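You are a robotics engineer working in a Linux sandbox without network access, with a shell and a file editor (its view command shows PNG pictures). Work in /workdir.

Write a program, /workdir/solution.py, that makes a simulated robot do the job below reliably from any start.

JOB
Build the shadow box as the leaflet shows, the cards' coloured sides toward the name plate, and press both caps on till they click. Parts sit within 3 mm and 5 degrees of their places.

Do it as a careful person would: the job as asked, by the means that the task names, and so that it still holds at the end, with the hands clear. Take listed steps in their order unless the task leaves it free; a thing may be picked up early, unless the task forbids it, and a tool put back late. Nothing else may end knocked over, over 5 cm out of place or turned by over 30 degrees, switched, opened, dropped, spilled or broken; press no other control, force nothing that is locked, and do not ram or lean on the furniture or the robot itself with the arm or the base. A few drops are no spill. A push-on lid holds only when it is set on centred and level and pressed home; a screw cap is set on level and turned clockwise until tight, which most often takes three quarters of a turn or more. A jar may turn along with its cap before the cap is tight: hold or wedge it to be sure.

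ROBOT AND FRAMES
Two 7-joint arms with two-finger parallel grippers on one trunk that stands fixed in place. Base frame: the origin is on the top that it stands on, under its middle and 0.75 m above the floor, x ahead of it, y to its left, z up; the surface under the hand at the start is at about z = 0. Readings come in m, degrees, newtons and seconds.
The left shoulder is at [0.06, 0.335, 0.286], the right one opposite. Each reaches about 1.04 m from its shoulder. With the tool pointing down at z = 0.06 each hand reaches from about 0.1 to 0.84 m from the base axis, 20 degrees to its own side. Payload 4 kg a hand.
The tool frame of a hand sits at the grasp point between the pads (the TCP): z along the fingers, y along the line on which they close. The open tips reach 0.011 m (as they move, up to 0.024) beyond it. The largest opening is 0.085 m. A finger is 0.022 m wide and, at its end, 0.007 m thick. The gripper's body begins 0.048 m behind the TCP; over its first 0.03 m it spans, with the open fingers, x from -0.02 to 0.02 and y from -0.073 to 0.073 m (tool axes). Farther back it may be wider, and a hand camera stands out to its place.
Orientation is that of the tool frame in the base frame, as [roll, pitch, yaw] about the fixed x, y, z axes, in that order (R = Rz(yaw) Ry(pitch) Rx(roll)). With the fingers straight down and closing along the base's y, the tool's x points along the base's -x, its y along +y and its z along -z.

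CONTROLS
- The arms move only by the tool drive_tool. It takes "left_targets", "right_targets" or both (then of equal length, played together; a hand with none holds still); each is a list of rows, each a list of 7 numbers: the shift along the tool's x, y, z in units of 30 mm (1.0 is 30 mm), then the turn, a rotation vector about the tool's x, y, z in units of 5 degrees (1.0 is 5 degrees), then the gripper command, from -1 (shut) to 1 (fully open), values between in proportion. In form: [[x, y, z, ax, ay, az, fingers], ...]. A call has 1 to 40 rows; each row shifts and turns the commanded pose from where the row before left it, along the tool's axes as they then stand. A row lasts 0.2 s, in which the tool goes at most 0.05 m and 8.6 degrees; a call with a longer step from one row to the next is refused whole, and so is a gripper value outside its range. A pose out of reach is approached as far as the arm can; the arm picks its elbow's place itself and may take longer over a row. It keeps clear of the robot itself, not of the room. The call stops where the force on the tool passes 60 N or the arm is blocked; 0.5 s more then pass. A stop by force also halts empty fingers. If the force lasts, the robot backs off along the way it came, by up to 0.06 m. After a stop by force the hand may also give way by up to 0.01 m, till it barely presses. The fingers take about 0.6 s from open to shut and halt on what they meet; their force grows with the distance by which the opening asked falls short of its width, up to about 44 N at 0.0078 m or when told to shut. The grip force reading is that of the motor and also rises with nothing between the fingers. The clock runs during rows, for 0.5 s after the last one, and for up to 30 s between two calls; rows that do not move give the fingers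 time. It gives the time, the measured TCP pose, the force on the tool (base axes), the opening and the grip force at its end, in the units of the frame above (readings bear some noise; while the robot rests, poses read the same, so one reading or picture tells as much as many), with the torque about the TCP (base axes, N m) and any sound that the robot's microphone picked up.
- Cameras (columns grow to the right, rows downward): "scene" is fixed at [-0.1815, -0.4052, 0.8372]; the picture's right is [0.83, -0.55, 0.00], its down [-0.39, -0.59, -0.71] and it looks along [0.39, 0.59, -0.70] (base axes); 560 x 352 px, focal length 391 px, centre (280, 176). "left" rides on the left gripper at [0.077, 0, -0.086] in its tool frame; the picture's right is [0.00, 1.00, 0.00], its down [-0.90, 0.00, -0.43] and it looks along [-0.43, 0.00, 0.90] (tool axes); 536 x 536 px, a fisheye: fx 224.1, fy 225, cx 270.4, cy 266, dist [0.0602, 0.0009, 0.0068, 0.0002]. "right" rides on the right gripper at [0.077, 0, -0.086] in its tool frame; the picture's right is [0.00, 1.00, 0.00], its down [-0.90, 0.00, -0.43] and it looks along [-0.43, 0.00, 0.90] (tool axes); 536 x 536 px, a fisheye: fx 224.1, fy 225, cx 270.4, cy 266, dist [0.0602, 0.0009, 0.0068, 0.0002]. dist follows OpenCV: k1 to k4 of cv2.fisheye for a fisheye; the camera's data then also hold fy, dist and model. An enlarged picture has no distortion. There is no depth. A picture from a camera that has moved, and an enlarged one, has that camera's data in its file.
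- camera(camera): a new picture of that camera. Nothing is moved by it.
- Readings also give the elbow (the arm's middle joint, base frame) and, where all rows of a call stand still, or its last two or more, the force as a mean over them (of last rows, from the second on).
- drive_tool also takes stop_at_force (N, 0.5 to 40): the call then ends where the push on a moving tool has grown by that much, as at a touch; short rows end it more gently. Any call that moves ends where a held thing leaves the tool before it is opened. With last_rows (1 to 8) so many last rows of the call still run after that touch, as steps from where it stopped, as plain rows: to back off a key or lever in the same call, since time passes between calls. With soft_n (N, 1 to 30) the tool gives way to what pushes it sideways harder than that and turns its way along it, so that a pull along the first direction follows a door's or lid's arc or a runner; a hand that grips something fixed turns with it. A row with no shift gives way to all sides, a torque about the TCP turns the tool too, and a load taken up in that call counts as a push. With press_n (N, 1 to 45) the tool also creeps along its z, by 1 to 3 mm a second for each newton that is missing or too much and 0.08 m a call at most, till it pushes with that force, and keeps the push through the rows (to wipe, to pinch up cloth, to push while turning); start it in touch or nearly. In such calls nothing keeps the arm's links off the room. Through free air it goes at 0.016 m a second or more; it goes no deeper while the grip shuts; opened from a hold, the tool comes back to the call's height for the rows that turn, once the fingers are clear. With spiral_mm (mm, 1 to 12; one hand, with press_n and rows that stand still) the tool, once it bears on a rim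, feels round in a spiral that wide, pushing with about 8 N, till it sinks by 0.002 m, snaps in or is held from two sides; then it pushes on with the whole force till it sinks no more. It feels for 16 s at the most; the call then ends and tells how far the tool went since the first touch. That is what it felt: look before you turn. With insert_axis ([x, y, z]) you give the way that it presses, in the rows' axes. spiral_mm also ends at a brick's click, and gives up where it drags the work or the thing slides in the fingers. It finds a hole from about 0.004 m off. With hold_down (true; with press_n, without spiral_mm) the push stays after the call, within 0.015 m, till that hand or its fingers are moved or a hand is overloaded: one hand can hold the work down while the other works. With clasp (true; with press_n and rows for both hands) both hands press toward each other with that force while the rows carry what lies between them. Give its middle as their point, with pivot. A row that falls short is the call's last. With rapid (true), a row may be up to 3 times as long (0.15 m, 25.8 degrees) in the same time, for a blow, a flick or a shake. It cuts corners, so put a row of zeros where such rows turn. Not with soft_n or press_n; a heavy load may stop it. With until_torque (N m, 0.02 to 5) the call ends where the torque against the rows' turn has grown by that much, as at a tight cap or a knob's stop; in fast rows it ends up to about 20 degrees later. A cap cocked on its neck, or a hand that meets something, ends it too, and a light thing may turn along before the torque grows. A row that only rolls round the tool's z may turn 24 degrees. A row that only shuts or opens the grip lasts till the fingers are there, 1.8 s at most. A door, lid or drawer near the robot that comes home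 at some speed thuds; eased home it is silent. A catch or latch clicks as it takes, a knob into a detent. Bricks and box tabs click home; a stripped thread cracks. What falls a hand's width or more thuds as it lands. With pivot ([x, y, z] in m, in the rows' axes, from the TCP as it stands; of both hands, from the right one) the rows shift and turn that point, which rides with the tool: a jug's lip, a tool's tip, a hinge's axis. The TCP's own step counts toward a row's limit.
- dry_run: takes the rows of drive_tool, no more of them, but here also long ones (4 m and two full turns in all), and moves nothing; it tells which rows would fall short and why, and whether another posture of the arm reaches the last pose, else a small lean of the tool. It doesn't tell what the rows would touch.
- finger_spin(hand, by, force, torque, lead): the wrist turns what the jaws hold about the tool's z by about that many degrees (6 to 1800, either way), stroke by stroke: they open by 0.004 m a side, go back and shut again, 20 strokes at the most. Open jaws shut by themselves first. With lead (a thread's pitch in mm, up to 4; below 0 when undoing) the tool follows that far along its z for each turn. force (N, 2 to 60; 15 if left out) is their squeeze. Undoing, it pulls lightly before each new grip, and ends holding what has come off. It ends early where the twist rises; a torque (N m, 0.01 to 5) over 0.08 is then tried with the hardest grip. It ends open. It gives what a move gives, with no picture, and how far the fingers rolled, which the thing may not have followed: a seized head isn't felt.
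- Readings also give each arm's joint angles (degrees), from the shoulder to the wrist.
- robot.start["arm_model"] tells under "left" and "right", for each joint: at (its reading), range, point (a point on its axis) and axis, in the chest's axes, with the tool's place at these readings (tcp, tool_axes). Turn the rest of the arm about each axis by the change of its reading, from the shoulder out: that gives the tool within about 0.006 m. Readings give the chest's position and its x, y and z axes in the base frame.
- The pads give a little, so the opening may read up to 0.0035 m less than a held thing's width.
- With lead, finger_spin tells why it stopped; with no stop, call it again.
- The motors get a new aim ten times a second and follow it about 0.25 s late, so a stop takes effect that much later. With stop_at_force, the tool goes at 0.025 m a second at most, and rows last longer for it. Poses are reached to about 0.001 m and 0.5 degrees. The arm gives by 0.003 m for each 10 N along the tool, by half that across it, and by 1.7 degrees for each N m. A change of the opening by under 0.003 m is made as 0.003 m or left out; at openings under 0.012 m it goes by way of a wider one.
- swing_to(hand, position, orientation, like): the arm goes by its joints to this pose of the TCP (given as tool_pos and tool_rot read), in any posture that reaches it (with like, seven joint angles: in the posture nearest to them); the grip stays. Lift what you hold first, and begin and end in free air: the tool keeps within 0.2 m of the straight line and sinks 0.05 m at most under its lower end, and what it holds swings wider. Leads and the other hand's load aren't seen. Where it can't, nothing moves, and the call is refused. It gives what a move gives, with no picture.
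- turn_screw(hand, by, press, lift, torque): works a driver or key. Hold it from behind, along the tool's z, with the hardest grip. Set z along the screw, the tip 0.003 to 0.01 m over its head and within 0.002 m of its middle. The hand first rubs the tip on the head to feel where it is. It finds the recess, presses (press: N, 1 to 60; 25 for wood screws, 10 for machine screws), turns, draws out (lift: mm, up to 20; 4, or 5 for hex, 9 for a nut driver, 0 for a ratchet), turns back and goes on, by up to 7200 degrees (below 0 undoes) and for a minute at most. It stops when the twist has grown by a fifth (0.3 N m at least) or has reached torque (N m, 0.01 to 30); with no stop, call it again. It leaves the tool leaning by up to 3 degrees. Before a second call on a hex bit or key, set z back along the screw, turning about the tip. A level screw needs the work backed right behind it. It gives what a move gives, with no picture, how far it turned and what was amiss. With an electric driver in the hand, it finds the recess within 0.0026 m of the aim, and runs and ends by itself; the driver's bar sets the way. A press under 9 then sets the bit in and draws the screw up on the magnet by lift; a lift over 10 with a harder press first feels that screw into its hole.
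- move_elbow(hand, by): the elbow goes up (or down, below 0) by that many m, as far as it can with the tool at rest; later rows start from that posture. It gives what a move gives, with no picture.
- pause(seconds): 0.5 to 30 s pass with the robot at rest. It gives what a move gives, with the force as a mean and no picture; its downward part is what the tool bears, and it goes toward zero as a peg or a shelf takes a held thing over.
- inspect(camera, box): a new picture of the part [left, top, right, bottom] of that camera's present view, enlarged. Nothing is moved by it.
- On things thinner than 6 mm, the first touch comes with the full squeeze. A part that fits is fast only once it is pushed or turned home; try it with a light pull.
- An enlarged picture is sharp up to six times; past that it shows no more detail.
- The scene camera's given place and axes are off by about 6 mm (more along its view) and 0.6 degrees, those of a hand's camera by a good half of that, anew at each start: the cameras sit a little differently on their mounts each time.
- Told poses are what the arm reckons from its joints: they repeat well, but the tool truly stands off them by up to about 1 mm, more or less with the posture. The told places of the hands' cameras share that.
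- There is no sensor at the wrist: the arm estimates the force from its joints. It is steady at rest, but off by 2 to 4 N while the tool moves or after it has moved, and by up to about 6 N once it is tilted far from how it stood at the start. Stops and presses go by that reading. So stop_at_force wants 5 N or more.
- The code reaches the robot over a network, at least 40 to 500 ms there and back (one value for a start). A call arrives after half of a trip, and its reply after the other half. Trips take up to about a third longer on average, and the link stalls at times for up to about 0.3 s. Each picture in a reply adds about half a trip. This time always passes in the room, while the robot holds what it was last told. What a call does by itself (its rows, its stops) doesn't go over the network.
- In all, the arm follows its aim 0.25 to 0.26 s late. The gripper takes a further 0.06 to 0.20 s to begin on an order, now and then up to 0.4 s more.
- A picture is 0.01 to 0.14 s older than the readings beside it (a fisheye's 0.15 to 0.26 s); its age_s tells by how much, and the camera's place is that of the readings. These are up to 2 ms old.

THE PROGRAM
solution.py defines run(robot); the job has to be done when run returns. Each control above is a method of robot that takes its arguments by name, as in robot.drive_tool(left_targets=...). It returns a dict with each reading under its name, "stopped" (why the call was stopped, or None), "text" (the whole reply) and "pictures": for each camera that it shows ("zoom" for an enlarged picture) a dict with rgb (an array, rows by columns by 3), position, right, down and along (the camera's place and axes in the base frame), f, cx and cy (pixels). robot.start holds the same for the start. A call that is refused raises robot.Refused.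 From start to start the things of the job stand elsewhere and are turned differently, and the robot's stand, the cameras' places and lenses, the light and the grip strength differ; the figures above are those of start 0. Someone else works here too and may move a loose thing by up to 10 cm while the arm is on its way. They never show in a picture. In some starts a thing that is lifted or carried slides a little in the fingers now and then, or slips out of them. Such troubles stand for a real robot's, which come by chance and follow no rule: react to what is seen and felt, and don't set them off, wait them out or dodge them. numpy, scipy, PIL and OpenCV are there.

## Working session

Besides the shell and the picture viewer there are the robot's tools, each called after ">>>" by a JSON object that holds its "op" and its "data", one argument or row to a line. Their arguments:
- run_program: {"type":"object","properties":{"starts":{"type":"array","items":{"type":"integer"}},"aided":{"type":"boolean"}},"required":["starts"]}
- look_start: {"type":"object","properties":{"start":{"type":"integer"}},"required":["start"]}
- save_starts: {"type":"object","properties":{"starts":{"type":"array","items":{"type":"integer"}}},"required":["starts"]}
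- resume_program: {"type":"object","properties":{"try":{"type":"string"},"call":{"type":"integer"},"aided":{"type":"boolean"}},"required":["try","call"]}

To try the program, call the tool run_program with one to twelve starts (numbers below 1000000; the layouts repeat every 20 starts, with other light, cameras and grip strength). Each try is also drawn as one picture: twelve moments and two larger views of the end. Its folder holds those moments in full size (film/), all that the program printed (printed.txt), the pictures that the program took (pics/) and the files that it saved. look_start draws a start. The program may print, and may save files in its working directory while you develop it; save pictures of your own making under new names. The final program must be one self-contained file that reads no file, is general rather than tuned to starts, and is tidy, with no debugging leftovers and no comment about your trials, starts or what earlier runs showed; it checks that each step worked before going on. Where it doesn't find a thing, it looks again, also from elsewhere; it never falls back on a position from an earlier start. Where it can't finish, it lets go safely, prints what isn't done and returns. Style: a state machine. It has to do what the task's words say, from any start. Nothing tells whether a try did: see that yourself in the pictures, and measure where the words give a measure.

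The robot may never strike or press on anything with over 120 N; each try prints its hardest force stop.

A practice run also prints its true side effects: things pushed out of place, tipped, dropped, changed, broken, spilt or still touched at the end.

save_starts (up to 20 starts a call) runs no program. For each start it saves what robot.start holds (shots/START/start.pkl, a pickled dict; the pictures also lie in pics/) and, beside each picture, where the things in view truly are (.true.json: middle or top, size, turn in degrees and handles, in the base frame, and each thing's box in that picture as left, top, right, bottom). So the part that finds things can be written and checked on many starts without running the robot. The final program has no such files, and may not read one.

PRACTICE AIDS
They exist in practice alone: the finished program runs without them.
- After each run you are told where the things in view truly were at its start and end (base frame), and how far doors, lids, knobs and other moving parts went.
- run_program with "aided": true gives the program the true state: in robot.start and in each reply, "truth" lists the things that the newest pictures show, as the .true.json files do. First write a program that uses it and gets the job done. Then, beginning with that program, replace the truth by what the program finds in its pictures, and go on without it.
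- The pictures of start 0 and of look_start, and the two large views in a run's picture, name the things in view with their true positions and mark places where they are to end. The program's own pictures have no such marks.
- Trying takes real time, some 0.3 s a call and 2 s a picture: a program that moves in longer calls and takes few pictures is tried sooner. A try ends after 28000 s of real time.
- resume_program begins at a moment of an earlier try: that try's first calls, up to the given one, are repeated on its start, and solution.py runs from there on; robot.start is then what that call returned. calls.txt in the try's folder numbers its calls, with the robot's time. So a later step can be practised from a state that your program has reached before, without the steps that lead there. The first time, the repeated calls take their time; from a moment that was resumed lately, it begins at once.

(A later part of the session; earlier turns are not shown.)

>>> {"op": "run_program", "data": {
  "starts": [160,161,162,163,164,165,166,167,168,169,170,171]
}}

```text
start 160: the program ran to its end; ended at 640 s after 426 calls; force stops 0; side effects: none; picture: runs/028_start160/film.png
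truly, at the start (base frame, m): shadow box frame middle [0.217, 0.128, 0.071], turned 79.0 degrees; blue sky card middle [0.383, 0.44, 0.063], turned -84.0 degrees; pink ridge card middle [0.239, 0.424, 0.063], turned -84.0 degrees; orange ridge card middle [0.311, 0.432, 0.063], turned -84.0 degrees; red ridge card middle [0.168, 0.416, 0.063], turned -84.0 degrees; purple ridge card middle [0.347, 0.436, 0.063], turned -84.0 degrees; teal ridge card middle [0.204, 0.42, 0.063], turned -84.0 degrees; gold window card middle [0.275, 0.428, 0.063], turned -84.0 degrees; frosted roof middle [0.329, -0.141, 0.028], turned -85.0 degrees; gold pin cap middle [0.235, -0.22, 0.018], turned -64.0 degrees; gold pin cap middle [0.22, -0.181, 0.018], turned -85.0 degrees; shadow box leaflet middle [0.542, 0.144, 0.133], turned -89.0 degrees; teal t-shirt middle [0.275, 0.681, 0.032], its own corners (two of the hem, then the upper outer ends) [[0.354, 0.685, 0.001], [0.282, 0.677, 0.001], [0.225, 0.779, 0.001], [0.329, 0.604, 0.001]], the middle of its top edge [0.191, 0.704, 0.005], 20% lying open; roof board middle [0.304, -0.144, 0.008], turned -85.0 degrees; card stand middle [0.275, 0.428, 0.015], turned -84.0 degrees
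truly, at the end (base frame, m): shadow box frame middle [0.217, 0.127, 0.071], turned 79.0 degrees; blue sky card middle [0.15, 0.14, 0.071], turned 79.0 degrees; pink ridge card middle [0.169, 0.136, 0.071], turned 79.0 degrees; orange ridge card middle [0.187, 0.132, 0.071], turned 79.0 degrees; red ridge card middle [0.206, 0.13, 0.071], turned 79.0 degrees; purple ridge card middle [0.225, 0.126, 0.071], turned 79.0 degrees; teal ridge card middle [0.243, 0.122, 0.071], turned 79.0 degrees; gold window card middle [0.262, 0.119, 0.071], turned 79.0 degrees; frosted roof middle [0.206, 0.13, 0.139], turned -101.0 degrees; gold pin cap middle [0.189, 0.041, 0.143], turned -79.0 degrees; gold pin cap middle [0.223, 0.217, 0.143], turned -101.0 degrees; card stand middle [0.275, 0.428, 0.015], turned -84.0 degrees; shadow box leaflet middle [0.542, 0.144, 0.133], turned -89.0 degrees
The shadow box is built, and both caps have clicked.

start 161: the program ran to its end; ended at 765 s after 427 calls; force stops 0; side effects: none; picture: runs/028_start161/film.png
truly, at the start (base frame, m): shadow box frame middle [0.216, -0.051, 0.071], turned -68.0 degrees; blue sky card middle [0.438, 0.208, 0.063], turned -86.0 degrees; pink ridge card middle [0.295, 0.198, 0.063], turned -86.0 degrees; orange ridge card middle [0.367, 0.203, 0.063], turned -86.0 degrees; red ridge card middle [0.223, 0.193, 0.063], turned -86.0 degrees; purple ridge card middle [0.402, 0.206, 0.063], turned -86.0 degrees; teal ridge card middle [0.259, 0.196, 0.063], turned -86.0 degrees; gold window card middle [0.331, 0.201, 0.063], turned -86.0 degrees; frosted roof middle [0.364, -0.404, 0.025], turned 91.0 degrees; gold pin cap middle [0.36, -0.219, 0.018], turned 12.0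 degrees; gold pin cap middle [0.408, -0.236, 0.018], turned 146.0 degrees; shadow box leaflet middle [0.583, -0.115, 0.133], turned -91.0 degrees; roof board middle [0.323, -0.322, 0.008], turned -86.0 degrees; card stand middle [0.331, 0.201, 0.015], turned -86.0 degrees
truly, at the end (base frame, m): shadow box frame middle [0.216, -0.052, 0.071], turned -68.0 degrees; blue sky card middle [0.279, -0.026, 0.071], turned -68.0 degrees; pink ridge card middle [0.262, -0.034, 0.071], turned -68.0 degrees; orange ridge card middle [0.245, -0.04, 0.071], turned -68.0 degrees; red ridge card middle [0.227, -0.047, 0.071], turned -68.0 degrees; purple ridge card middle [0.209, -0.055, 0.071], turned -68.0 degrees; teal ridge card middle [0.191, -0.062, 0.071], turned -68.0 degrees; gold window card middle [0.174, -0.069, 0.071], turned -68.0 degrees; frosted roof middle [0.227, -0.048, 0.139], turned 112.0 degrees; gold pin cap middle [0.26, -0.131, 0.143], turned 31.0 degrees; gold pin cap middle [0.193, 0.036, 0.144], turned 165.0 degrees; teal t-shirt middle [0.325, 0.481, 0.032], its own corners (two of the hem, then the upper outer ends) [[0.404, 0.485, 0.001], [0.332, 0.477, 0.001], [0.276, 0.579, 0.001], [0.38, 0.404, 0.001]], the middle of its top edge [0.241, 0.504, 0.005], 20% lying open; roof board middle [0.323, -0.322, 0.008], turned -86.0 degrees; shadow box leaflet middle [0.583, -0.115, 0.133], turned -91.0 degrees
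The shadow box is built, and both caps have clicked.

start 162: the program ran to its end; ended at 681 s after 447 calls; force stops 0; side effects: none; picture: runs/028_start162/film.png
truly, at the start (base frame, m): shadow box frame middle [0.217, 0.053, 0.071], turned -104.0 degrees; blue sky card middle [0.381, 0.331, 0.063], turned -80.0 degrees; pink ridge card middle [0.239, 0.306, 0.063], turned -80.0 degrees; orange ridge card middle [0.31, 0.318, 0.063], turned -80.0 degrees; red ridge card middle [0.168, 0.294, 0.063], turned -80.0 degrees; purple ridge card middle [0.346, 0.325, 0.063], turned -80.0 degrees; teal ridge card middle [0.204, 0.3, 0.063], turned -80.0 degrees; gold window card middle [0.275, 0.312, 0.063], turned -80.0 degrees; frosted roof middle [0.311, -0.267, 0.028], turned 69.0 degrees; gold pin cap middle [0.221, -0.117, 0.018], turned -156.0 degrees; gold pin cap middle [0.202, -0.159, 0.018], turned -165.0 degrees; shadow box leaflet middle [0.548, 0.082, 0.133], turned -90.0 degrees; roof board middle [0.27, -0.223, 0.008], turned -107.0 degrees; card stand middle [0.275, 0.312, 0.015], turned -80.0 degrees; teal t-shirt middle [0.275, 0.581, 0.032], its own corners (two of the hem, then the upper outer ends) [[0.354, 0.585, 0.001], [0.282, 0.577, 0.001], [0.226, 0.679, 0.001], [0.33, 0.504, 0.001]], the middle of its top edge [0.191, 0.604, 0.005], 20% lying open
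truly, at the end (base frame, m): shadow box frame middle [0.217, 0.053, 0.071], turned -104.0 degrees; blue sky card middle [0.283, 0.037, 0.071], turned -104.0 degrees; pink ridge card middle [0.264, 0.04, 0.071], turned -104.0 degrees; orange ridge card middle [0.246, 0.045, 0.071], turned -104.0 degrees; red ridge card middle [0.228, 0.05, 0.071], turned -104.0 degrees; purple ridge card middle [0.21, 0.054, 0.071], turned -104.0 degrees; teal ridge card middle [0.191, 0.059, 0.071], turned -104.0 degrees; gold window card middle [0.173, 0.064, 0.071], turned -104.0 degrees; frosted roof middle [0.228, 0.05, 0.139], turned 76.0 degrees; gold pin cap middle [0.206, -0.037, 0.143], turned -154.0 degrees; gold pin cap middle [0.249, 0.137, 0.144], turned -163.0 degrees; roof board middle [0.27, -0.223, 0.008], turned -107.0 degrees; shadow box leaflet middle [0.548, 0.082, 0.133], turned -90.0 degrees
The shadow box is built, and both caps have clicked.

start 163: the program ran to its end; ended at 835 s after 450 calls; force stops 0; side effects: none; picture: runs/028_start163/film.png
truly, at the start (base frame, m): shadow box frame middle [0.237, 0.045, 0.071], turned -57.0 degrees; blue sky card middle [0.385, 0.318, 0.063], turned -83.0 degrees; pink ridge card middle [0.243, 0.3, 0.063], turned -83.0 degrees; orange ridge card middle [0.314, 0.309, 0.063], turned -83.0 degrees; red ridge card middle [0.171, 0.291, 0.063], turned -83.0 degrees; purple ridge card middle [0.35, 0.314, 0.063], turned -83.0 degrees; teal ridge card middle [0.207, 0.295, 0.063], turned -83.0 degrees; gold window card middle [0.278, 0.304, 0.063], turned -83.0 degrees; frosted roof middle [0.323, -0.273, 0.028], turned 103.0 degrees; gold pin cap middle [0.185, -0.28, 0.018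], turned -177.0 degrees; gold pin cap middle [0.183, -0.326, 0.018], turned -135.0 degrees; shadow box leaflet middle [0.531, 0.106, 0.133], turned -89.0 degrees; teal t-shirt middle [0.275, 0.581, 0.032], its own corners (two of the hem, then the upper outer ends) [[0.354, 0.585, 0.001], [0.282, 0.577, 0.001], [0.226, 0.679, 0.001], [0.33, 0.504, 0.001]], the middle of its top edge [0.191, 0.604, 0.005], 20% lying open; roof board middle [0.264, -0.266, 0.008], turned -90.0 degrees; card stand middle [0.278, 0.304, 0.015], turned -83.0 degrees
truly, at the end (base frame, m): shadow box frame middle [0.238, 0.045, 0.071], turned -56.0 degrees; blue sky card middle [0.295, 0.082, 0.071], turned -56.0 degrees; pink ridge card middle [0.279, 0.072, 0.071], turned -56.0 degrees; orange ridge card middle [0.263, 0.061, 0.071], turned -56.0 degrees; red ridge card middle [0.247, 0.051, 0.071], turned -56.0 degrees; purple ridge card middle [0.231, 0.039, 0.071], turned -56.0 degrees; teal ridge card middle [0.215, 0.03, 0.071], turned -56.0 degrees; gold window card middle [0.199, 0.02, 0.071], turned -56.0 degrees; frosted roof middle [0.246, 0.051, 0.139], turned 123.0 degrees; gold pin cap middle [0.197, 0.125, 0.143], turned 157.0 degrees; gold pin cap middle [0.296, -0.024, 0.143], turned -160.0 degrees; shadow box leaflet middle [0.531, 0.106, 0.133], turned -89.0 degrees; roof board middle [0.264, -0.266, 0.008], turned -90.0 degrees
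purple card: it catches on the mouth of its slot
purple card: it catches on the mouth of its slot
The shadow box is built, and both caps have clicked.

start 164: the program ran to its end; ended at 725 s after 450 calls; force stops 0; side effects: none; picture: runs/028_start164/film.png
truly, at the start (base frame, m): shadow box frame middle [0.195, -0.021, 0.071], turned -145.0 degrees; blue sky card middle [0.436, 0.27, 0.063], turned -84.0 degrees; pink ridge card middle [0.293, 0.255, 0.063], turned -84.0 degrees; orange ridge card middle [0.365, 0.263, 0.063], turned -84.0 degrees; red ridge card middle [0.221, 0.248, 0.063], turned -84.0 degrees; purple ridge card middle [0.401, 0.266, 0.063], turned -84.0 degrees; teal ridge card middle [0.257, 0.252, 0.063], turned -84.0 degrees; gold window card middle [0.329, 0.259, 0.063], turned -84.0 degrees; frosted roof middle [0.368, -0.281, 0.028], turned -96.0 degrees; gold pin cap middle [0.26, -0.24, 0.018], turned -96.0 degrees; gold pin cap middle [0.263, -0.336, 0.018], turned -1.0 degrees; shadow box leaflet middle [0.599, -0.029, 0.133], turned -89.0 degrees; card stand middle [0.329, 0.259, 0.015], turned -84.0 degrees; roof board middle [0.343, -0.279, 0.008], turned -96.0 degrees; teal t-shirt middle [0.325, 0.531, 0.032], its own corners (two of the hem, then the upper outer ends) [[0.404, 0.535, 0.001], [0.332, 0.527, 0.001], [0.276, 0.629, 0.001], [0.38, 0.454, 0.001]], the middle of its top edge [0.241, 0.554, 0.005], 20% lying open
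truly, at the end (base frame, m): shadow box frame middle [0.196, -0.021, 0.071], turned -145.0 degrees; blue sky card middle [0.234, -0.077, 0.071], turned -145.0 degrees; pink ridge card middle [0.224, -0.061, 0.071], turned -145.0 degrees; orange ridge card middle [0.213, -0.045, 0.071], turned -145.0 degrees; red ridge card middle [0.202, -0.03, 0.071], turned -145.0 degrees; purple ridge card middle [0.191, -0.014, 0.071], turned -145.0 degrees; teal ridge card middle [0.18, 0.001, 0.071], turned -145.0 degrees; gold window card middle [0.169, 0.017, 0.071], turned -145.0 degrees; frosted roof middle [0.203, -0.03, 0.139], turned 35.0 degrees; gold pin cap middle [0.275, 0.021, 0.143], turned -85.0 degrees; gold pin cap middle [0.128, -0.081, 0.143], turned -51.0 degrees; roof board middle [0.343, -0.279, 0.008], turned -96.0 degrees
purple card: it catches on the mouth of its slot
roof: the right hand was stopped: stopped in row 3 (right hand): the held thing left the tool; the commanded pose is now the measured one
The shadow box is built, and both caps have clicked.

start 165: the program ran to its end; ended at 605 s after 425 calls; force stops 0; side effects: none; picture: runs/028_start165/film.png
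truly, at the start (base frame, m): shadow box frame middle [0.199, -0.059, 0.071], turned 170.0 degrees; blue sky card middle [0.382, 0.196, 0.063], turned -94.0 degrees; pink ridge card middle [0.238, 0.206, 0.063], turned -94.0 degrees; orange ridge card middle [0.31, 0.201, 0.063], turned -94.0 degrees; red ridge card middle [0.167, 0.211, 0.063], turned -94.0 degrees; purple ridge card middle [0.346, 0.198, 0.063], turned -94.0 degrees; teal ridge card middle [0.202, 0.208, 0.063], turned -94.0 degrees; gold window card middle [0.274, 0.203, 0.063], turned -94.0 degrees; frosted roof middle [0.318, -0.321, 0.028], turned -102.0 degrees; gold pin cap middle [0.217, -0.238, 0.018], turned 178.0 degrees; gold pin cap middle [0.214, -0.332, 0.018], turned -117.0 degrees; shadow box leaflet middle [0.542, -0.045, 0.133], turned -92.0 degrees; card stand middle [0.274, 0.203, 0.015], turned -94.0 degrees; roof board middle [0.294, -0.316, 0.008], turned -102.0 degrees
truly, at the end (base frame, m): shadow box frame middle [0.199, -0.059, 0.071], turned 171.0 degrees; blue sky card middle [0.187, -0.127, 0.071], turned 171.0 degrees; pink ridge card middle [0.192, -0.108, 0.071], turned 171.0 degrees; orange ridge card middle [0.194, -0.089, 0.071], turned 171.0 degrees; red ridge card middle [0.197, -0.07, 0.071], turned 171.0 degrees; purple ridge card middle [0.201, -0.051, 0.071], turned 171.0 degrees; teal ridge card middle [0.203, -0.032, 0.071], turned 171.0 degrees; gold window card middle [0.207, -0.014, 0.071], turned 171.0 degrees; frosted roof middle [0.198, -0.07, 0.139], turned -9.0 degrees; gold pin cap middle [0.109, -0.056, 0.143], turned 150.0 degrees
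The shadow box is built, and both caps have clicked.

start 166: the program ran to its end; ended at 782 s after 448 calls; force stops 0; side effects: none; picture: runs/028_start166/film.png
truly, at the start (base frame, m): shadow box frame middle [0.274, -0.01, 0.071], turned 132.0 degrees; blue sky card middle [0.384, 0.289, 0.063], turned -83.0 degrees; pink ridge card middle [0.241, 0.271, 0.063], turned -83.0 degrees; orange ridge card middle [0.313, 0.28, 0.063], turned -83.0 degrees; red ridge card middle [0.17, 0.262, 0.063], turned -83.0 degrees; purple ridge card middle [0.349, 0.285, 0.063], turned -83.0 degrees; teal ridge card middle [0.206, 0.267, 0.063], turned -83.0 degrees; gold window card middle [0.277, 0.276, 0.063], turned -83.0 degrees; frosted roof middle [0.319, -0.371, 0.025], turned -157.0 degrees; gold pin cap middle [0.29, -0.239, 0.018], turned 107.0 degrees; gold pin cap middle [0.216, -0.248, 0.018], turned -91.0 degrees; shadow box leaflet middle [0.533, -0.006, 0.133], turned -90.0 degrees; card stand middle [0.277, 0.276, 0.015], turned -83.0 degrees; roof board middle [0.262, -0.284, 0.008], turned -88.0 degrees; teal t-shirt middle [0.275, 0.531, 0.032], its own corners (two of the hem, then the upper outer ends) [[0.354, 0.535, 0.001], [0.282, 0.527, 0.001], [0.226, 0.629, 0.001], [0.33, 0.454, 0.001]], the middle of its top edge [0.191, 0.554, 0.005], 20% lying open
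truly, at the end (base frame, m): shadow box frame middle [0.274, -0.01, 0.071], turned 132.0 degrees; blue sky card middle [0.224, -0.055, 0.071], turned 132.0 degrees; pink ridge card middle [0.237, -0.043, 0.071], turned 132.0 degrees; orange ridge card middle [0.252, -0.03, 0.071], turned 132.0 degrees; red ridge card middle [0.266, -0.018, 0.071], turned 132.0 degrees; purple ridge card middle [0.28, -0.004, 0.071], turned 132.0 degrees; teal ridge card middle [0.293, 0.008, 0.071], turned 132.0 degrees; gold window card middle [0.308, 0.021, 0.071], turned 132.0 degrees; frosted roof middle [0.266, -0.017, 0.139], turned 132.0 degrees; gold pin cap middle [0.326, -0.084, 0.143], turned 85.0 degrees; gold pin cap middle [0.205, 0.049, 0.143], turned -116.0 degrees; card stand middle [0.277, 0.276, 0.015], turned -83.0 degrees; shadow box leaflet middle [0.533, -0.006, 0.133], turned -90.0 degrees
pink card: it catches on the mouth of its slot
second cap: it isn't where it was
The shadow box is built, and both caps have clicked.

start 167: the program ran to its end; ended at 657 s after 442 calls; force stops 0; side effects: none; picture: runs/028_start167/film.png
truly, at the start (base frame, m): shadow box frame middle [0.276, 0.057, 0.071], turned 168.0 degrees; blue sky card middle [0.478, 0.401, 0.063], turned -73.0 degrees; pink ridge card middle [0.34, 0.359, 0.063], turned -73.0 degrees; orange ridge card middle [0.409, 0.38, 0.063], turned -73.0 degrees; red ridge card middle [0.271, 0.337, 0.063], turned -73.0 degrees; purple ridge card middle [0.443, 0.391, 0.063], turned -73.0 degrees; teal ridge card middle [0.306, 0.348, 0.063], turned -73.0 degrees; gold window card middle [0.374, 0.369, 0.063], turned -73.0 degrees; frosted roof middle [0.393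, -0.165, 0.028], turned -90.0 degrees; gold pin cap middle [0.276, -0.265, 0.018], turned 110.0 degrees; gold pin cap middle [0.294, -0.128, 0.018], turned 10.0 degrees; roof board middle [0.368, -0.165, 0.008], turned -90.0 degrees; shadow box leaflet middle [0.639, 0.151, 0.133], turned -91.0 degrees; card stand middle [0.374, 0.369, 0.015], turned -73.0 degrees; teal t-shirt middle [0.375, 0.631, 0.032], its own corners (two of the hem, then the upper outer ends) [[0.454, 0.635, 0.001], [0.382, 0.627, 0.001], [0.326, 0.729, 0.001], [0.43, 0.554, 0.001]], the middle of its top edge [0.291, 0.654, 0.005], 20% lying open
truly, at the end (base frame, m): shadow box frame middle [0.276, 0.057, 0.071], turned 168.0 degrees; blue sky card middle [0.262, -0.01, 0.071], turned 168.0 degrees; pink ridge card middle [0.266, 0.009, 0.071], turned 168.0 degrees; orange ridge card middle [0.271, 0.028, 0.071], turned 168.0 degrees; red ridge card middle [0.275, 0.046, 0.071], turned 168.0 degrees; purple ridge card middle [0.278, 0.065, 0.071], turned 168.0 degrees; teal ridge card middle [0.281, 0.083, 0.071], turned 168.0 degrees; gold window card middle [0.286, 0.102, 0.071], turned 168.0 degrees; frosted roof middle [0.274, 0.047, 0.139], turned -12.0 degrees; gold pin cap middle [0.361, 0.027, 0.143], turned 128.0 degrees; gold pin cap middle [0.186, 0.065, 0.143], turned 29.0 degrees; roof board middle [0.368, -0.165, 0.008], turned -90.0 degrees
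gold card: the left hand was stopped: stopped in row 1 (left hand): the held thing left the tool; the commanded pose is now the measured one
The shadow box is built, and both caps have clicked.

start 168: the program ran to its end; ended at 776 s after 460 calls; force stops 0; side effects: none; picture: runs/028_start168/film.png
truly, at the start (base frame, m): shadow box frame middle [0.203, -0.003, 0.071], turned 147.0 degrees; blue sky card middle [0.384, 0.257, 0.063], turned -89.0 degrees; pink ridge card middle [0.24, 0.254, 0.063], turned -89.0 degrees; orange ridge card middle [0.312, 0.256, 0.063], turned -89.0 degrees; red ridge card middle [0.168, 0.252, 0.063], turned -89.0 degrees; purple ridge card middle [0.348, 0.257, 0.063], turned -89.0 degrees; teal ridge card middle [0.204, 0.253, 0.063], turned -89.0 degrees; gold window card middle [0.276, 0.255, 0.063], turned -89.0 degrees; frosted roof middle [0.293, -0.265, 0.028], turned -90.0 degrees; gold pin cap middle [0.194, -0.209, 0.018], turned 17.0 degrees; gold pin cap middle [0.171, -0.384, 0.009], turned 0.0 degrees; shadow box leaflet middle [0.533, 0.05, 0.133], turned -88.0 degrees; card stand middle [0.276, 0.255, 0.015], turned -89.0 degrees; roof board middle [0.268, -0.265, 0.008], turned -90.0 degrees
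truly, at the end (base frame, m): shadow box frame middle [0.203, -0.003, 0.071], turned 146.0 degrees; blue sky card middle [0.165, -0.06, 0.071], turned 146.0 degrees; pink ridge card middle [0.176, -0.044, 0.071], turned 146.0 degrees; orange ridge card middle [0.186, -0.028, 0.071], turned 146.0 degrees; red ridge card middle [0.197, -0.012, 0.071], turned 146.0 degrees; purple ridge card middle [0.207, 0.003, 0.071], turned 146.0 degrees; teal ridge card middle [0.218, 0.019, 0.071], turned 146.0 degrees; gold window card middle [0.229, 0.035, 0.071], turned 146.0 degrees; frosted roof middle [0.197, -0.013, 0.139], turned 146.0 degrees; gold pin cap middle [0.271, -0.062, 0.143], turned 13.0 degrees; gold pin cap middle [0.122, 0.037, 0.143], turned -96.0 degrees; teal t-shirt middle [0.275, 0.531, 0.032], its own corners (two of the hem, then the upper outer ends) [[0.354, 0.535, 0.001], [0.282, 0.527, 0.001], [0.226, 0.629, 0.001], [0.33, 0.454, 0.001]], the middle of its top edge [0.191, 0.554, 0.005], 20% lying open; card stand middle [0.276, 0.255, 0.015], turned -88.0 degrees
The shadow box is built, and both caps have clicked.

start 169: the program ran to its end; ended at 718 s after 420 calls; force stops 0; side effects: none; picture: runs/028_start169/film.png
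truly, at the start (base frame, m): shadow box frame middle [0.213, 0.045, 0.071], turned 4.0 degrees; blue sky card middle [0.386, 0.287, 0.063], turned -96.0 degrees; pink ridge card middle [0.242, 0.302, 0.063], turned -96.0 degrees; orange ridge card middle [0.314, 0.294, 0.063], turned -96.0 degrees; red ridge card middle [0.171, 0.309, 0.063], turned -96.0 degrees; purple ridge card middle [0.35, 0.291, 0.063], turned -96.0 degrees; teal ridge card middle [0.207, 0.306, 0.063], turned -96.0 degrees; gold window card middle [0.278, 0.298, 0.063], turned -96.0 degrees; frosted roof middle [0.335, -0.313, 0.027], turned 15.0 degrees; gold pin cap middle [0.278, -0.154, 0.018], turned 167.0 degrees; gold pin cap middle [0.267, -0.205, 0.018], turned -67.0 degrees; shadow box leaflet middle [0.537, 0.039, 0.133], turned -88.0 degrees; teal t-shirt middle [0.275, 0.581, 0.032], its own corners (two of the hem, then the upper outer ends) [[0.354, 0.585, 0.001], [0.282, 0.577, 0.001], [0.226, 0.679, 0.001], [0.33, 0.504, 0.001]], the middle of its top edge [0.191, 0.604, 0.005], 20% lying open; card stand middle [0.278, 0.298, 0.015], turned -96.0 degrees; roof board middle [0.254, -0.253, 0.008], turned -84.0 degrees
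truly, at the end (base frame, m): shadow box frame middle [0.213, 0.046, 0.071], turned 5.0 degrees; blue sky card middle [0.208, 0.114, 0.071], turned 4.0 degrees; pink ridge card middle [0.209, 0.094, 0.071], turned 5.0 degrees; orange ridge card middle [0.212, 0.075, 0.071], turned 5.0 degrees; red ridge card middle [0.212, 0.056, 0.071], turned 5.0 degrees; purple ridge card middle [0.215, 0.038, 0.071], turned 5.0 degrees; teal ridge card middle [0.216, 0.019, 0.071], turned 5.0 degrees; gold window card middle [0.216, 0.0, 0.071], turned 5.0 degrees; frosted roof middle [0.213, 0.057, 0.139], turned -176.0 degrees; gold pin cap middle [0.123, 0.05, 0.143], turned 135.0 degrees; gold pin cap middle [0.302, 0.064, 0.143], turned -39.0 degrees; card stand middle [0.278, 0.298, 0.015], turned -96.0 degrees
The shadow box is built, and both caps have clicked.

start 170: the program ran to its end; ended at 668 s after 417 calls; force stops 0; side effects: none; picture: runs/028_start170/film.png
truly, at the start (base frame, m): shadow box frame middle [0.253, 0.026, 0.071], turned 85.0 degrees; blue sky card middle [0.381, 0.254, 0.063], turned -101.0 degrees; pink ridge card middle [0.24, 0.281, 0.063], turned -101.0 degrees; orange ridge card middle [0.31, 0.267, 0.063], turned -101.0 degrees; red ridge card middle [0.169, 0.294, 0.063], turned -101.0 degrees; purple ridge card middle [0.346, 0.26, 0.063], turned -101.0 degrees; teal ridge card middle [0.204, 0.287, 0.063], turned -101.0 degrees; gold window card middle [0.275, 0.274, 0.063], turned -101.0 degrees; frosted roof middle [0.313, -0.259, 0.028], turned -105.0 degrees; gold pin cap middle [0.212, -0.202, 0.018], turned -105.0 degrees; gold pin cap middle [0.197, -0.26, 0.018], turned -105.0 degrees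; shadow box leaflet middle [0.55, 0.048, 0.133], turned -90.0 degrees; teal t-shirt middle [0.275, 0.581, 0.032], its own corners (two of the hem, then the upper outer ends) [[0.354, 0.585, 0.001], [0.282, 0.577, 0.001], [0.226, 0.679, 0.001], [0.33, 0.504, 0.001]], the middle of its top edge [0.191, 0.604, 0.005], 20% lying open; card stand middle [0.275, 0.274, 0.015], turned -101.0 degrees; roof board middle [0.289, -0.253, 0.008], turned -105.0 degrees
truly, at the end (base frame, m): shadow box frame middle [0.253, 0.026, 0.071], turned 85.0 degrees; blue sky card middle [0.185, 0.031, 0.071], turned 85.0 degrees; pink ridge card middle [0.204, 0.031, 0.071], turned 85.0 degrees; orange ridge card middle [0.223, 0.028, 0.071], turned 85.0 degrees; red ridge card middle [0.241, 0.026, 0.071], turned 85.0 degrees; purple ridge card middle [0.261, 0.026, 0.071], turned 85.0 degrees; teal ridge card middle [0.279, 0.024, 0.071], turned 85.0 degrees; gold window card middle [0.298, 0.022, 0.071], turned 85.0 degrees; frosted roof middle [0.241, 0.026, 0.139], turned -95.0 degrees; gold pin cap middle [0.234, -0.062, 0.143], turned -92.0 degrees; gold pin cap middle [0.25, 0.116, 0.143], turned -94.0 degrees; card stand middle [0.274, 0.274, 0.015], turned -101.0 degrees; shadow box leaflet middle [0.55, 0.048, 0.133], turned -90.0 degrees
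The shadow box is built, and both caps have clicked.

start 171: the program ran to its end; ended at 963 s after 701 calls; force stops 0; side effects: none; picture: runs/028_start171/film.png
truly, at the start (base frame, m): shadow box frame middle [0.242, 0.058, 0.071], turned -162.0 degrees; blue sky card middle [0.385, 0.299, 0.063], turned -98.0 degrees; pink ridge card middle [0.242, 0.318, 0.063], turned -98.0 degrees; orange ridge card middle [0.313, 0.309, 0.063], turned -98.0 degrees; red ridge card middle [0.17, 0.328, 0.063], turned -98.0 degrees; purple ridge card middle [0.349, 0.304, 0.063], turned -98.0 degrees; teal ridge card middle [0.206, 0.323, 0.063], turned -98.0 degrees; gold window card middle [0.277, 0.314, 0.063], turned -98.0 degrees; frosted roof middle [0.305, -0.208, 0.028], turned -86.0 degrees; gold pin cap middle [0.197, -0.137, 0.018], turned -74.0 degrees; gold pin cap middle [0.212, -0.306, 0.018], turned 166.0 degrees; shadow box leaflet middle [0.542, 0.039, 0.133], turned -88.0 degrees; roof board middle [0.28, -0.21, 0.008], turned -86.0 degrees; card stand middle [0.277, 0.314, 0.015], turned -98.0 degrees; teal t-shirt middle [0.275, 0.581, 0.032], its own corners (two of the hem, then the upper outer ends) [[0.354, 0.585, 0.001], [0.282, 0.577, 0.001], [0.226, 0.679, 0.001], [0.33, 0.504, 0.001]], the middle of its top edge [0.191, 0.604, 0.005], 20% lying open
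truly, at the end (base frame, m): shadow box frame middle [0.243, 0.057, 0.071], turned -163.0 degrees; blue sky card middle [0.263, -0.007, 0.071], turned -163.0 degrees; red ridge card middle [0.246, 0.047, 0.071], turned -163.0 degrees; purple ridge card middle [0.241, 0.065, 0.071], turned -163.0 degrees; teal ridge card middle [0.235, 0.083, 0.071], turned -163.0 degrees; gold window card middle [0.23, 0.101, 0.071], turned -163.0 degrees; frosted roof middle [0.247, 0.047, 0.139], turned -163.0 degrees; gold pin cap middle [0.197, -0.137, 0.018], turned -74.0 degrees; gold pin cap middle [0.212, -0.306, 0.018], turned 166.0 degrees; teal t-shirt middle [0.275, 0.581, 0.032], its own corners (two of the hem, then the upper outer ends) [[0.354, 0.585, 0.001], [0.282, 0.577, 0.001], [0.226, 0.679, 0.001], [0.33, 0.504, 0.001]], the middle of its top edge [0.191, 0.604, 0.005], 20% lying open; card stand middle [0.277, 0.314, 0.015], turned -98.0 degrees
roof: it sits awry
roof: it sits awry
roof: the right hand was stopped: stopped in row 3 (right hand): the held thing left the tool; the commanded pose is now the measured one
roof: the roof is nowhere to be seen
roof: the roof is nowhere to be seen
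roof: the roof is nowhere to be seen
roof: the roof is nowhere to be seen
roof: the roof is nowhere to be seen
roof: the roof is nowhere to be seen
Not fitted: roof, first cap, second cap
```

```bash
cd /workdir; grep -n "find_roof" runs/028_start171/log.txt | head -2; awk '/^find_roof/{f=1} f' runs/028_start171/log.txt | grep -v '^  File\|^    state\|^    raise\|^Traceback\|\^\^\^\|^    hand\|^    self' | head -120 | cut -c1-230
```

```text
237:find_roof roof 419.6
321:find_roof roof 542.1
find_roof roof 419.6
   view 56 right
    search (0.89, array([345.,  30.]), 80) (0.84, array([185., -25.]), 116) (0.81, array([342.5,  15. ]), 80)
   view 57 right
    search (0.84, array([344.5,  32.5]), 82)
    lock_roof None
   view 58 right
    search (0.78, array([181.5, -16.5]), 116)
    lock_roof None
   view 59 right
    search (0.85, array([343.5,  29.5]), 82)
    lock_roof None
   view 60 right
    search (0.87, array([342.5,  22.5]), 84) (0.85, array([ 305. , -212.5]), 92) (0.84, array([347.5,  72.5]), 84)
   view 61 right
    search (0.86, array([342. ,  23.5]), 86)
    lock_roof None
   view 62 right
    search (1.0, array([ 306., -210.]), 94)
    lock_roof [ 305.47 -206.45   12.09   -1.75    2.09   94.15]
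reach roof 449.2
    make_plans 6 [('right', array([ 0.  ,  0.  , 32.07, -0.  ,  0.  ,  0.  ]), -77, 0, 0.055, 0.0)]
pick roof 456.2
   view 63 right
roof [-1.87  0.34  3.05 -0.26 -2.31 -0.26] 0.9285714285714286
    drive right {'stop_at_force': 8} None F [ 0.2 -2.5  0.1] gap 0.0403 err [-0.45 -0.08  0.29  0.21 -0.    0.17] 
gap 0.0161
carry roof 467.8
line_up roof 471.2
   view 64 right
frame [ 0.15 -0.41  0.    0.    0.   -0.13] 0.9716981132075472
   view 65 right
roof [-0.18 -0.26 -0.15  0.05 -0.25 -0.14] 0.9451219512195121
lay_roof roof 475.3
    drive right {'stop_at_force': 7} None F [ 0.  -1.1 -1.7] gap 0.0161 err [ 0.24  0.12  0.23 -0.06  0.05  0.02] 
short -0.13870132505708258
   view 66 right
roof [-0.   -0.02  0.15 -0.01 -0.07 -0.03] 0.9575757575757575
let_go roof 482.9
check_seat roof 487.6
   view 67 right
roof [ 0.56 -0.43 -3.51 -1.37 -0.03  0.13] 0.7657142857142857
reach roof 488.7
    make_plans 6 [('right', array([ 0.  ,  0.  , 32.07, -0.  ,  0.  ,  0.  ]), 0, 0, 0.055, 0.0)]
pick roof 495.2
   view 68 right
roof [ 0.17 -0.18  0.17 -0.06  0.16 -0.07] 0.7558139534883721
    drive right {'stop_at_force': 8} None F [-0.3 -0.9  2.3] gap 0.0403 err [ 0.3  -0.67 -0.34  0.11  0.1   0.17] 
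gap 0.0161
carry roof 505.2
line_up roof 506.6
   view 69 right
frame [ 0.07 -0.1   0.    0.    0.   -0.08] 0.9811320754716981
   view 70 right
roof [ 0.38  0.51  0.68  0.7  -0.22 -0.27] 0.9515151515151515
lay_roof roof 510.8
    drive right {'stop_at_force': 7} None F [-1.6 -1.  -2.4] gap 0.0161 err [ 0.45 -0.4   0.5   0.02  0.09 -0.14] 
short -0.5693386731342167
   view 71 right
roof [ 0.03  0.08  0.15  0.02 -0.01 -0.  ] 0.9393939393939394
let_go roof 515.3
check_seat roof 520.2
   view 72 right
roof [ 0.7   0.22 -3.45 -1.33 -0.11 -0.03] 0.7942857142857143
reach roof 521.3
    make_plans 6 [('right', array([ 0.  ,  0.  , 32.07, -0.  ,  0.  ,  0.  ]), 0, 0, 0.055, 0.0)]
pick roof 526.4
   view 73 right
roof [ 0.27 -0.12  0.2  -0.05  0.11 -0.02] 0.7674418604651163
    drive right {'stop_at_force': 8} None F [-2.1 -2.9  1. ] gap 0.0403 err [-0.36  0.24 -0.45  0.09  0.18 -0.26] 
gap 0.0161
    drive right {} stopped in row 3 (right hand): the held thing left the tool; the commanded pose is now the F [-0.1 -1.   1.7] gap 0.0 err [-0.52  0.48 -0.15  0.09  0.18 -0.26] 
<run_path>.Trouble: the right hand was stopped: stopped in row 3 (right hand): the held thing left the tool; the commanded pose is now the measured one

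look_again roof 536.8
next_part roof 542.1
find_roof roof 542.1
   view 74 right
    search (0.93, array([345. ,  27.5]), 80) (0.92, array([237.5, 132.5]), 20) (0.9, array([185., -25.]), 116)
   view 75 right
    search (0.9, array([344.5,  30. ]), 82)
    lock_roof None
   view 76 right
    search (0.86, array([241.5, 153. ]), 16)
    lock_roof None
   view 77 right
    search (0.85, array([184.5, -21. ]), 116)
    lock_roof None
   view 78 right
    search (0.86, array([342.5,  17.5]), 84) (0.86, array([347.5,  67.5]), 84) (0.85, array([235., 180.]), 16)
   view 79 right
    search (0.84, array([346.5,  68. ]), 86)
    lock_roof None
   view 80 right
    search (0.84, array([347. ,  71.5]), 84)
    lock_roof None
   view 81 right
    search (0.83, array([242. , 209.5]), 16)
    lock_roof None
   view 82 right
    search (0.71, array([375. , 227.5]), 76) (0.7, array([167.5, 255. ]), 88) (0.7, array([ 342.5, -102.5]), 0)
   view 83 right
    search (0.71, array([377.5, 225.5]), 78)
    lock_roof None
   view 84 right
    search (0.69, array([162.5, 254.5]), 86)
    lock_roof None
   view 85 right
    search (0.71, array([ 343.5, -100. ]), 0)
    lock_roof None
   view 86 left
    search (0.86, array([215. , -22.5]), 20) (0.85, array([230. , -17.5]), 20) (0.79, array([245. , -12.5]), 16)
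   view 87 left
    search (0.88, array([213., -38.]), 12)
    lock_roof None
   view 88 left
    search (0.88, array([213. , -37.5]), 12)
    lock_roof None
   view 89 left
    search (0.88, array([213. , -38.5]), 14)
```

```bash
cd /workdir; cat src/45_parts.py; cat dev/show.py
```

```text
# ------------------------------------------------------------------ the roof
# Its axes: x along the handle, the origin in the middle of the plate's underside.

ROOF_HALF, ROOF_THICKNESS, HOLE_RADIUS = np.array([98, 72]) * MM, 6 * MM, 3.9 * MM
HANDLE_HALF, HANDLE_TOP = np.array([34, 7.7]) * MM, 24 * MM
ROOF_REST, ROOF_TOP = 16 * MM, WALL_TOP + ROOF_THICKNESS
ROOF_RIM = np.array([(*ROOF_HALF * (x, y), 0) for x in (-1, -0.5, 0, 0.5, 1) for y in (-1, 0, 1) if max(abs(x), abs(y)) == 1])


def roof_layers(rest):
    """The looks of the roof where it rests at that height."""
    return [(rest + HANDLE_TOP, "wood", 0.5, [(-0.032, 0.032, -0.006, 0.006)]),
            (rest, "pale", 0.5, [(-0.09, 0.09, 0.025, 0.065), (-0.09, 0.09, -0.065, -0.025),
                                 (-0.09, -0.05, -0.03, 0.03), (0.05, 0.09, -0.03, 0.03)]),
            (rest + HANDLE_TOP, "wood", -0.3, [(-0.045, 0.045, 0.012, 0.02), (-0.045, 0.045, -0.02, -0.012),
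                                               (-0.05, -0.041, -0.02, 0.02), (0.041, 0.05, -0.02, 0.02)])]


def roof_outline(eye):
    plate = box_outline((*-ROOF_HALF, 0), (*ROOF_HALF, ROOF_THICKNESS), eye, ANY_STEP, 4 * MM)
    handle = box_outline((*-HANDLE_HALF, ROOF_THICKNESS), (*HANDLE_HALF, HANDLE_TOP), eye, LESS_WARM, 2 * MM)
    holes = [ring(np.array([x, 0, ROOF_THICKNESS]), HOLE_RADIUS, ANY_STEP, 12) for x in (-PIN_X, PIN_X)]
    return np.vstack([plate[np.abs(plate[:, 5]) < 0.5], handle[::3], *holes])


def lock_roof(view, guess):
    """The roof's pose from a level guess; it may lie aslant, one edge on the table. None where no roof fits."""
    yaws, rest = yaw_of(guess) + np.arange(-20, 21, 2) * DEG, guess[2, 3]
    level = raised(search(view, roof_layers(rest), yaws, around(guess, 0.14), cell=1.5 * MM)[0][1], rest)
    handle = shift(z=HANDLE_TOP)
    starts = [level @ handle @ turn(axis, 8 * DEG) @ inv(handle) for axis in (0 * X, X, -X, Y, -Y)]
    T, share = fit_outline(view, roof_outline, starts, [8 * MM] * 3 + [5 * DEG] * 3, (8, 6, 4, 2.5, 1.5, 1, 0.7), least=1.5)
    return T if share > 0.55 else None


# ------------------------------------------------------------------ the board that the roof and the caps come on
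# Its axes: y along its two rails, the origin on the table under its middle.

BOARD_TOP, RAIL_TOP = 8 * MM, 16 * MM
BOARD_LAYERS = [(BOARD_TOP, "wood", 1.0, [(-0.1, 0.1, -0.1, 0.1)]),
                (BOARD_TOP, "wood", -0.5, [(-0.13, 0.13, 0.115, 0.13), (-0.13, 0.13, -0.13, -0.115),
                                           (0.115, 0.13, -0.13, 0.13), (-0.13, -0.115, -0.13, 0.13)])]
RAIL_EDGES = np.vstack([edge((x + side * 0.004, -0.045, RAIL_TOP), (x + side * 0.004, 0.085, RAIL_TOP), side * X, DARKER)
                        for x in (-0.06, 0.06) for side in (-1, 1)])


def board_outline(eye):
    plate = box_outline((-0.105, -0.11, 0), (0.105, 0.11, BOARD_TOP), eye, LESS_WARM, 6 * MM)
    return np.vstack([plate[np.abs(plate[:, 5]) < 0.5], RAIL_EDGES])


def lock_board(view, near):
    """The pose of the board that lies under or beside a pose. None where no board fits."""
    guess = search(view, BOARD_LAYERS, np.arange(0, 90, 2) * DEG, around(near, 0.3), cell=3 * MM)[0][1]
    starts = [guess @ turn(Z, quarter * np.pi / 2) for quarter in range(4)]
    T, share = fit_outline(view, board_outline, starts, [6 * MM, 6 * MM, 2 * MM, 0, 0, 3 * DEG], (8, 5, 3, 2), least=1.2)
    note('board', share, untwist(T) * S6)
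    return levelled(T, 0) if share > 0.55 else None


# ------------------------------------------------------------------ the caps
# A cap's axes: z from its open end to its crown, the origin in the middle of the open end.

CAP_RADIUS, CAP_SHOULDER, CAP_HEIGHT, CAP_CROWN = 9 * MM, 16 * MM, 20 * MM, 5 * MM
CAP_CORNERS = box_corners((-CAP_RADIUS, -CAP_RADIUS, 0), (CAP_RADIUS, CAP_RADIUS, CAP_HEIGHT))
CAP_BOX = box_corners((-0.017, -0.017, -0.008), (0.017, 0.017, 0.028))
CAP_LAYERS = [(14 * MM, "gold", 1.0, [(-0.008, 0.008, -0.008, 0.008)]),
              (14 * MM, "gold", -0.7, [(-0.02, 0.02, 0.016, 0.02), (-0.02, 0.02, -0.02, -0.016),
                                       (0.016, 0.02, -0.02, 0.02), (-0.02, -0.016, -0.02, 0.02)])]


def turned_outline(eye, radius, shoulder, crown, height):
    """The silhouette of a brass cylinder with a bevelled top, and the rim of its crown."""
    profile = [(0, 0), (radius, 0), (radius, shoulder), (crown, height), (0, height)]
    outward = ring(0 * Z, 1, ANY_STEP, 40)[:, 6:9]
    normals = [unit(outward * (z1 - z0) + Z * (r0 - r1)) for (r0, z0), (r1, z1) in zip(profile, profile[1:])]
    facing = [np.sum(normal * (eye - outward * r - Z * z), 1) > 0 for normal, (r, z) in zip(normals, profile)]
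    edges = []
    for i in (1, 2, 3):
        rim = ring(profile[i][1] * Z, profile[i][0], BLUER, 40)
        rim[:, 6:9] = np.where(facing[i][:, None], normals[i - 1], normals[i])
        edges.append(rim[facing[i - 1] != facing[i]])
    edges.append(ring(height * Z, crown, ANY_STEP, 40)[facing[2] & facing[3]])
    if np.hypot(*eye[:2]) > 2 * radius:
        for side in (-1, 1):
            angle = np.arctan2(eye[1], eye[0]) + side * np.arccos(radius / np.hypot(*eye[:2]))
            out = np.array([np.cos(angle), np.sin(angle), 0])
            edges.append(edge(radius * out, radius * out + shoulder * Z, out, BLUER, radius / 6))
    return np.vstack(edges)


def cap_outline(eye):
    return turned_outline(eye, CAP_RADIUS, CAP_SHOULDER, CAP_CROWN, CAP_HEIGHT)


def pin_outline(eye):
    """The part of a pin that stands above the roof. The rim of its crown may be faint, so it counts by half."""
    edges = turned_outline(eye, 3 * MM, PIN_TOP - ROOF_TOP - 2 * MM, 2 * MM, PIN_TOP - ROOF_TOP)
    counts = edges[:, 9:].any(1) | (np.arange(len(edges)) % 2 == 0)
    return edges[counts & (edges[:, 2] > 0.5 * MM)]


def fit_cap(view, starts, first_reach=3, tilt=4 * DEG, sideways=4 * MM):
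    slack = [sideways, sideways, 4 * MM, tilt, tilt, 0]
    return fit_outline(view, cap_outline, starts, slack, (first_reach, 2, 1.2, 0.7, 0.45), least=2.0)


def rested(view, T):
    """The pose of a cap seen at T, given that it stands or lies on the table or on the board. A lying cap's y points up."""
    if tilt_of(T) < 45 * DEG:
        axes, height = turn(Z, yaw_of(T))[:3, :3], CAP_HEIGHT / 2
    else:
        axis, height = unit(T[:3, 2] * [1, 1, 0]), CAP_RADIUS
        axes = np.column_stack([np.cross(Z, axis), Z, axis])
    middle = apply(T, CAP_HEIGHT / 2 * Z)
    ground = BOARD_TOP if middle[2] - height > 2 * MM else 0.0
    return pose(axes, view.on_level(view.project(middle), ground + height)) @ shift(z=-CAP_HEIGHT / 2)


def lock_cap(view, spot, yaw):
    """The pose of the cap near a spot, lying or else standing at that yaw. None where no cap fits."""
    found = search(view, CAP_LAYERS, [0], around(shift(*spot), 0.05), count=2, cell=MM)
    score, place = max(found, key=lambda hit: hit[0] - 20 * np.linalg.norm(hit[1][:3, 3] - spot))
    lying, fits = [turn(Z, heading) @ turn(Y, np.pi / 2) for heading in np.arange(0, 360, 30) * DEG], []
    for ground in (0, BOARD_TOP):
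        centre = shift(*view.on_level(view.project(place[:3, 3] + CAP_LAYERS[0][0] * Z), ground + CAP_RADIUS))
        fits.append(fit_cap(view, [centre @ R @ shift(z=-CAP_RADIUS) for R in lying], tilt=12 * DEG))
        fits += [fit_cap(view, [centre @ flat(0, 0, -CAP_RADIUS, yaw)], first_reach) for first_reach in (2, 4)]
    T, share = max(fits, key=lambda fit: fit[1])
    note('cap shares', sorted(round(float(f[1]), 2) for f in fits)[::-1][:6], untwist(T) * S6)
    return rested(view, T) if share > 0.55 and share + score > 1.1 else None
import sys,pickle,glob,os,json; sys.path.insert(0,'dev')
from util import *; import lib
# show.py run cols size view-indices...
V=views_of('runs/'+sys.argv[1],lib); cols=int(sys.argv[2]); size=int(sys.argv[3])
ims=[cv2.resize(V[int(i)].image[...,:3],(size,size),interpolation=cv2.INTER_AREA) for i in sys.argv[4:]]
while len(ims)%cols: ims.append(ims[0]*0)
save('/tmp/m.png',np.vstack([np.hstack(ims[i:i+cols]) for i in range(0,len(ims),cols)]))
```

```bash
cd /workdir; python dev/show.py 028_start171 3 536 63 66 67 68 72 74; cat src/30_edges.py
```

```text
# ------------------------------------------------------------------ fitting outlines to pictures

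# Colour steps across an edge, as weights on red, green, blue and the least of the three.
DARKER = np.array([-1.0, -1.0, -1.0, 0.0]) / 3
BLUER = np.array([0.0, 0.0, 1.0, 0.0])
LESS_WARM = np.array([-0.7, -0.3, 1.0, 0.0])
LESS_WHITE = np.array([0.0, 0.0, 0.0, -1.0])
ANY_STEP = np.zeros(4)


def edge(start, end, outward, step, spacing=3 * MM, trim=1 * MM):
    """Points on a straight edge, as rows of place, tangent, outward direction and the colour step outward."""
    start, end = np.array(start, float), np.array(end, float)
    length = np.linalg.norm(end - start)
    count = max(2, int((length - 2 * trim) / spacing) + 1)
    places = start + np.outer(np.linspace(trim, length - trim, count), unit(end - start))
    return np.hstack([places, np.tile(np.r_[unit(end - start), outward, step], (count, 1))])


def ring(centre, radius, step, count=20):
    """Points on a level circle, in the form that `edge` gives."""
    angle = np.arange(count) * 2 * np.pi / count
    outward = np.column_stack([np.cos(angle), np.sin(angle), 0 * angle])
    return np.hstack([centre + radius * outward, np.cross(Z, outward), outward, np.tile(step, (count, 1))])


def box_outline(low, high, eye, step, spacing, trim=1 * MM):
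    """The silhouette of a box, in the form that `edge` gives."""
    bounds, axes, edges = np.array([low, high], float), np.eye(3), []
    for along, (i, j) in itertools.product(range(3), itertools.product((0, 1), repeat=2)):
        a, b = (along + 1) % 3, (along + 2) % 3
        normals = (2 * i - 1) * axes[a], (2 * j - 1) * axes[b]
        start = bounds[0, along] * axes[along] + bounds[i, a] * axes[a] + bounds[j, b] * axes[b]
        facing = [normal @ (eye - start) > 0 for normal in normals]
        length = bounds[1, along] - bounds[0, along]
        if facing[0] != facing[1]:
            edges.append(edge(start, start + length * axes[along], normals[facing.index(False)], step,
                              min(spacing, length / 40), min(trim, length / 4)))
    return np.vstack(edges)


def find_edges(view, T, edges, reach, least=2.5):
    """Searches across each edge point, up to `reach` metres.

    Gives the pixels found, the edges' normals in the picture, the metres that a pixel spans there, and a mask.
    """
    places, along, outward = apply(T, edges[:, :3]), edges[:, 3:6] @ T[:3, :3].T, edges[:, 6:9] @ T[:3, :3].T
    across = unit(np.cross(along, places - view.eye))
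    across *= np.where(np.sum(across * outward, -1) < 0, -1, 1)[:, None]
    pixels = view.project(places)
    tangent = unit(view.project(places + 0.1 * MM * along) - pixels)
    normal = tangent[:, ::-1] * [1, -1]
    zoom = np.sum((view.project(places + 0.1 * MM * across) - pixels) * normal, -1) / (0.1 * MM)
    normal *= np.sign(zoom)[:, None]
    span = np.clip(reach * np.abs(zoom), 1.5, 40)
    steps = np.arange(-np.ceil(span.max()) - 4, np.ceil(span.max()) + 4.1, 0.5)
    line = pixels[:, None] + steps[:, None] * normal[:, None]
    profile = np.mean([view.sample(line + side * tangent[:, None]) for side in (-1.5, 0, 1.5)], 0)
    slope = 2 * ndimage.gaussian_filter1d(profile, 1.8, axis=1, order=1)
    signed = np.any(edges[:, 9:] != 0, axis=1)[:, None]
    strength = np.where(signed, np.einsum("nsc,nc->ns", slope, edges[:, 9:]), np.sqrt(np.mean(slope ** 2, -1)))
    left, middle, right = strength[:, :-2], strength[:, 1:-1], strength[:, 2:]
    offset = steps[1:-1] / span[:, None]
    merit = np.where((middle >= left) & (middle > right) & (np.abs(offset) <= 1), middle * (1 - 0.5 * offset ** 2), 0)
    rows, best = np.arange(len(edges)), merit.argmax(1)
    a, b, c = left[rows, best], middle[rows, best], right[rows, best]
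    peak = steps[best + 1] + 0.25 * np.clip((a - c) / np.minimum(a - 2 * b + c, -1e-6), -1, 1)
    found = pixels + peak[:, None] * normal
    return found, normal, 1 / np.maximum(np.abs(zoom), 1), (merit[rows, best] > least) & view.inside(found, 3)


def refine(view, outline, start, slack, reaches, hidden, least):
    """One fit of `fit_outline`."""
    slack = np.array(slack, float)
    free = np.flatnonzero(slack)
    change, share = np.zeros(6), 0.0
    for reach in np.array(reaches) * MM:
        T = start @ twist(change)
        edges = outline(apply(inv(T), view.eye))
        places = apply(T, edges[:, :3])
        edges = edges[view.shows(places) & (True if hidden is None else ~hidden(view, places))]
        if len(edges) < 8:
            return T, 0.0
        found, normal, scale, good = find_edges(view, T, edges, reach, least)
        if good.sum() < 8:
            return T, 0.0

        def misses(v):
            return (np.sum((view.project(apply(start @ twist(v), edges[:, :3])) - found) * normal, -1) * scale)[good]

        tolerance = np.maximum(reach / 4, 0.4 * scale[good])
        for _ in range(5):
            miss = misses(change)
            jacobian = np.column_stack([(misses(change + 1e-5 * np.eye(6)[i]) - miss) / 1e-5 for i in free])
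            weight = 1 / (1 + (miss / tolerance) ** 2) / (3 * tolerance) ** 2
            normal_matrix = jacobian.T @ (jacobian * weight[:, None]) + np.diag(slack[free] ** -2)
            change[free] -= np.linalg.solve(normal_matrix, jacobian.T @ (weight * miss) + change[free] / slack[free] ** 2)
        share = np.sum(np.abs(misses(change)) < 2 * tolerance) / len(edges)
    return start @ twist(change), share


def fit_outline(view, outline, starts, slack, reaches, hidden=None, least=2.5):
    """Moves a thing from each of the starts till its outline lies on the picture's edges, and keeps the best fit.

    outline(eye) gives the edges seen from a place in the thing's axes. slack is the expected error of a start along
    and about its own axes, 0 where it is known. reaches tells how many mm are searched in each round.
    hidden(view, points) marks points that can't be seen.
    Gives the pose and the share of its visible outline that was found where it belongs.
    """
    return max((refine(view, outline, start, slack, reaches, hidden, least) for start in starts), key=lambda fit: fit[1])


def nudged(T, axes=(X, Y)):
    """A pose and its neighbours along the axes, as starts for a fit."""
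    return [T] + [shift(*step * axis) @ T for axis in axes for step in (-4 * MM, 4 * MM)]
```

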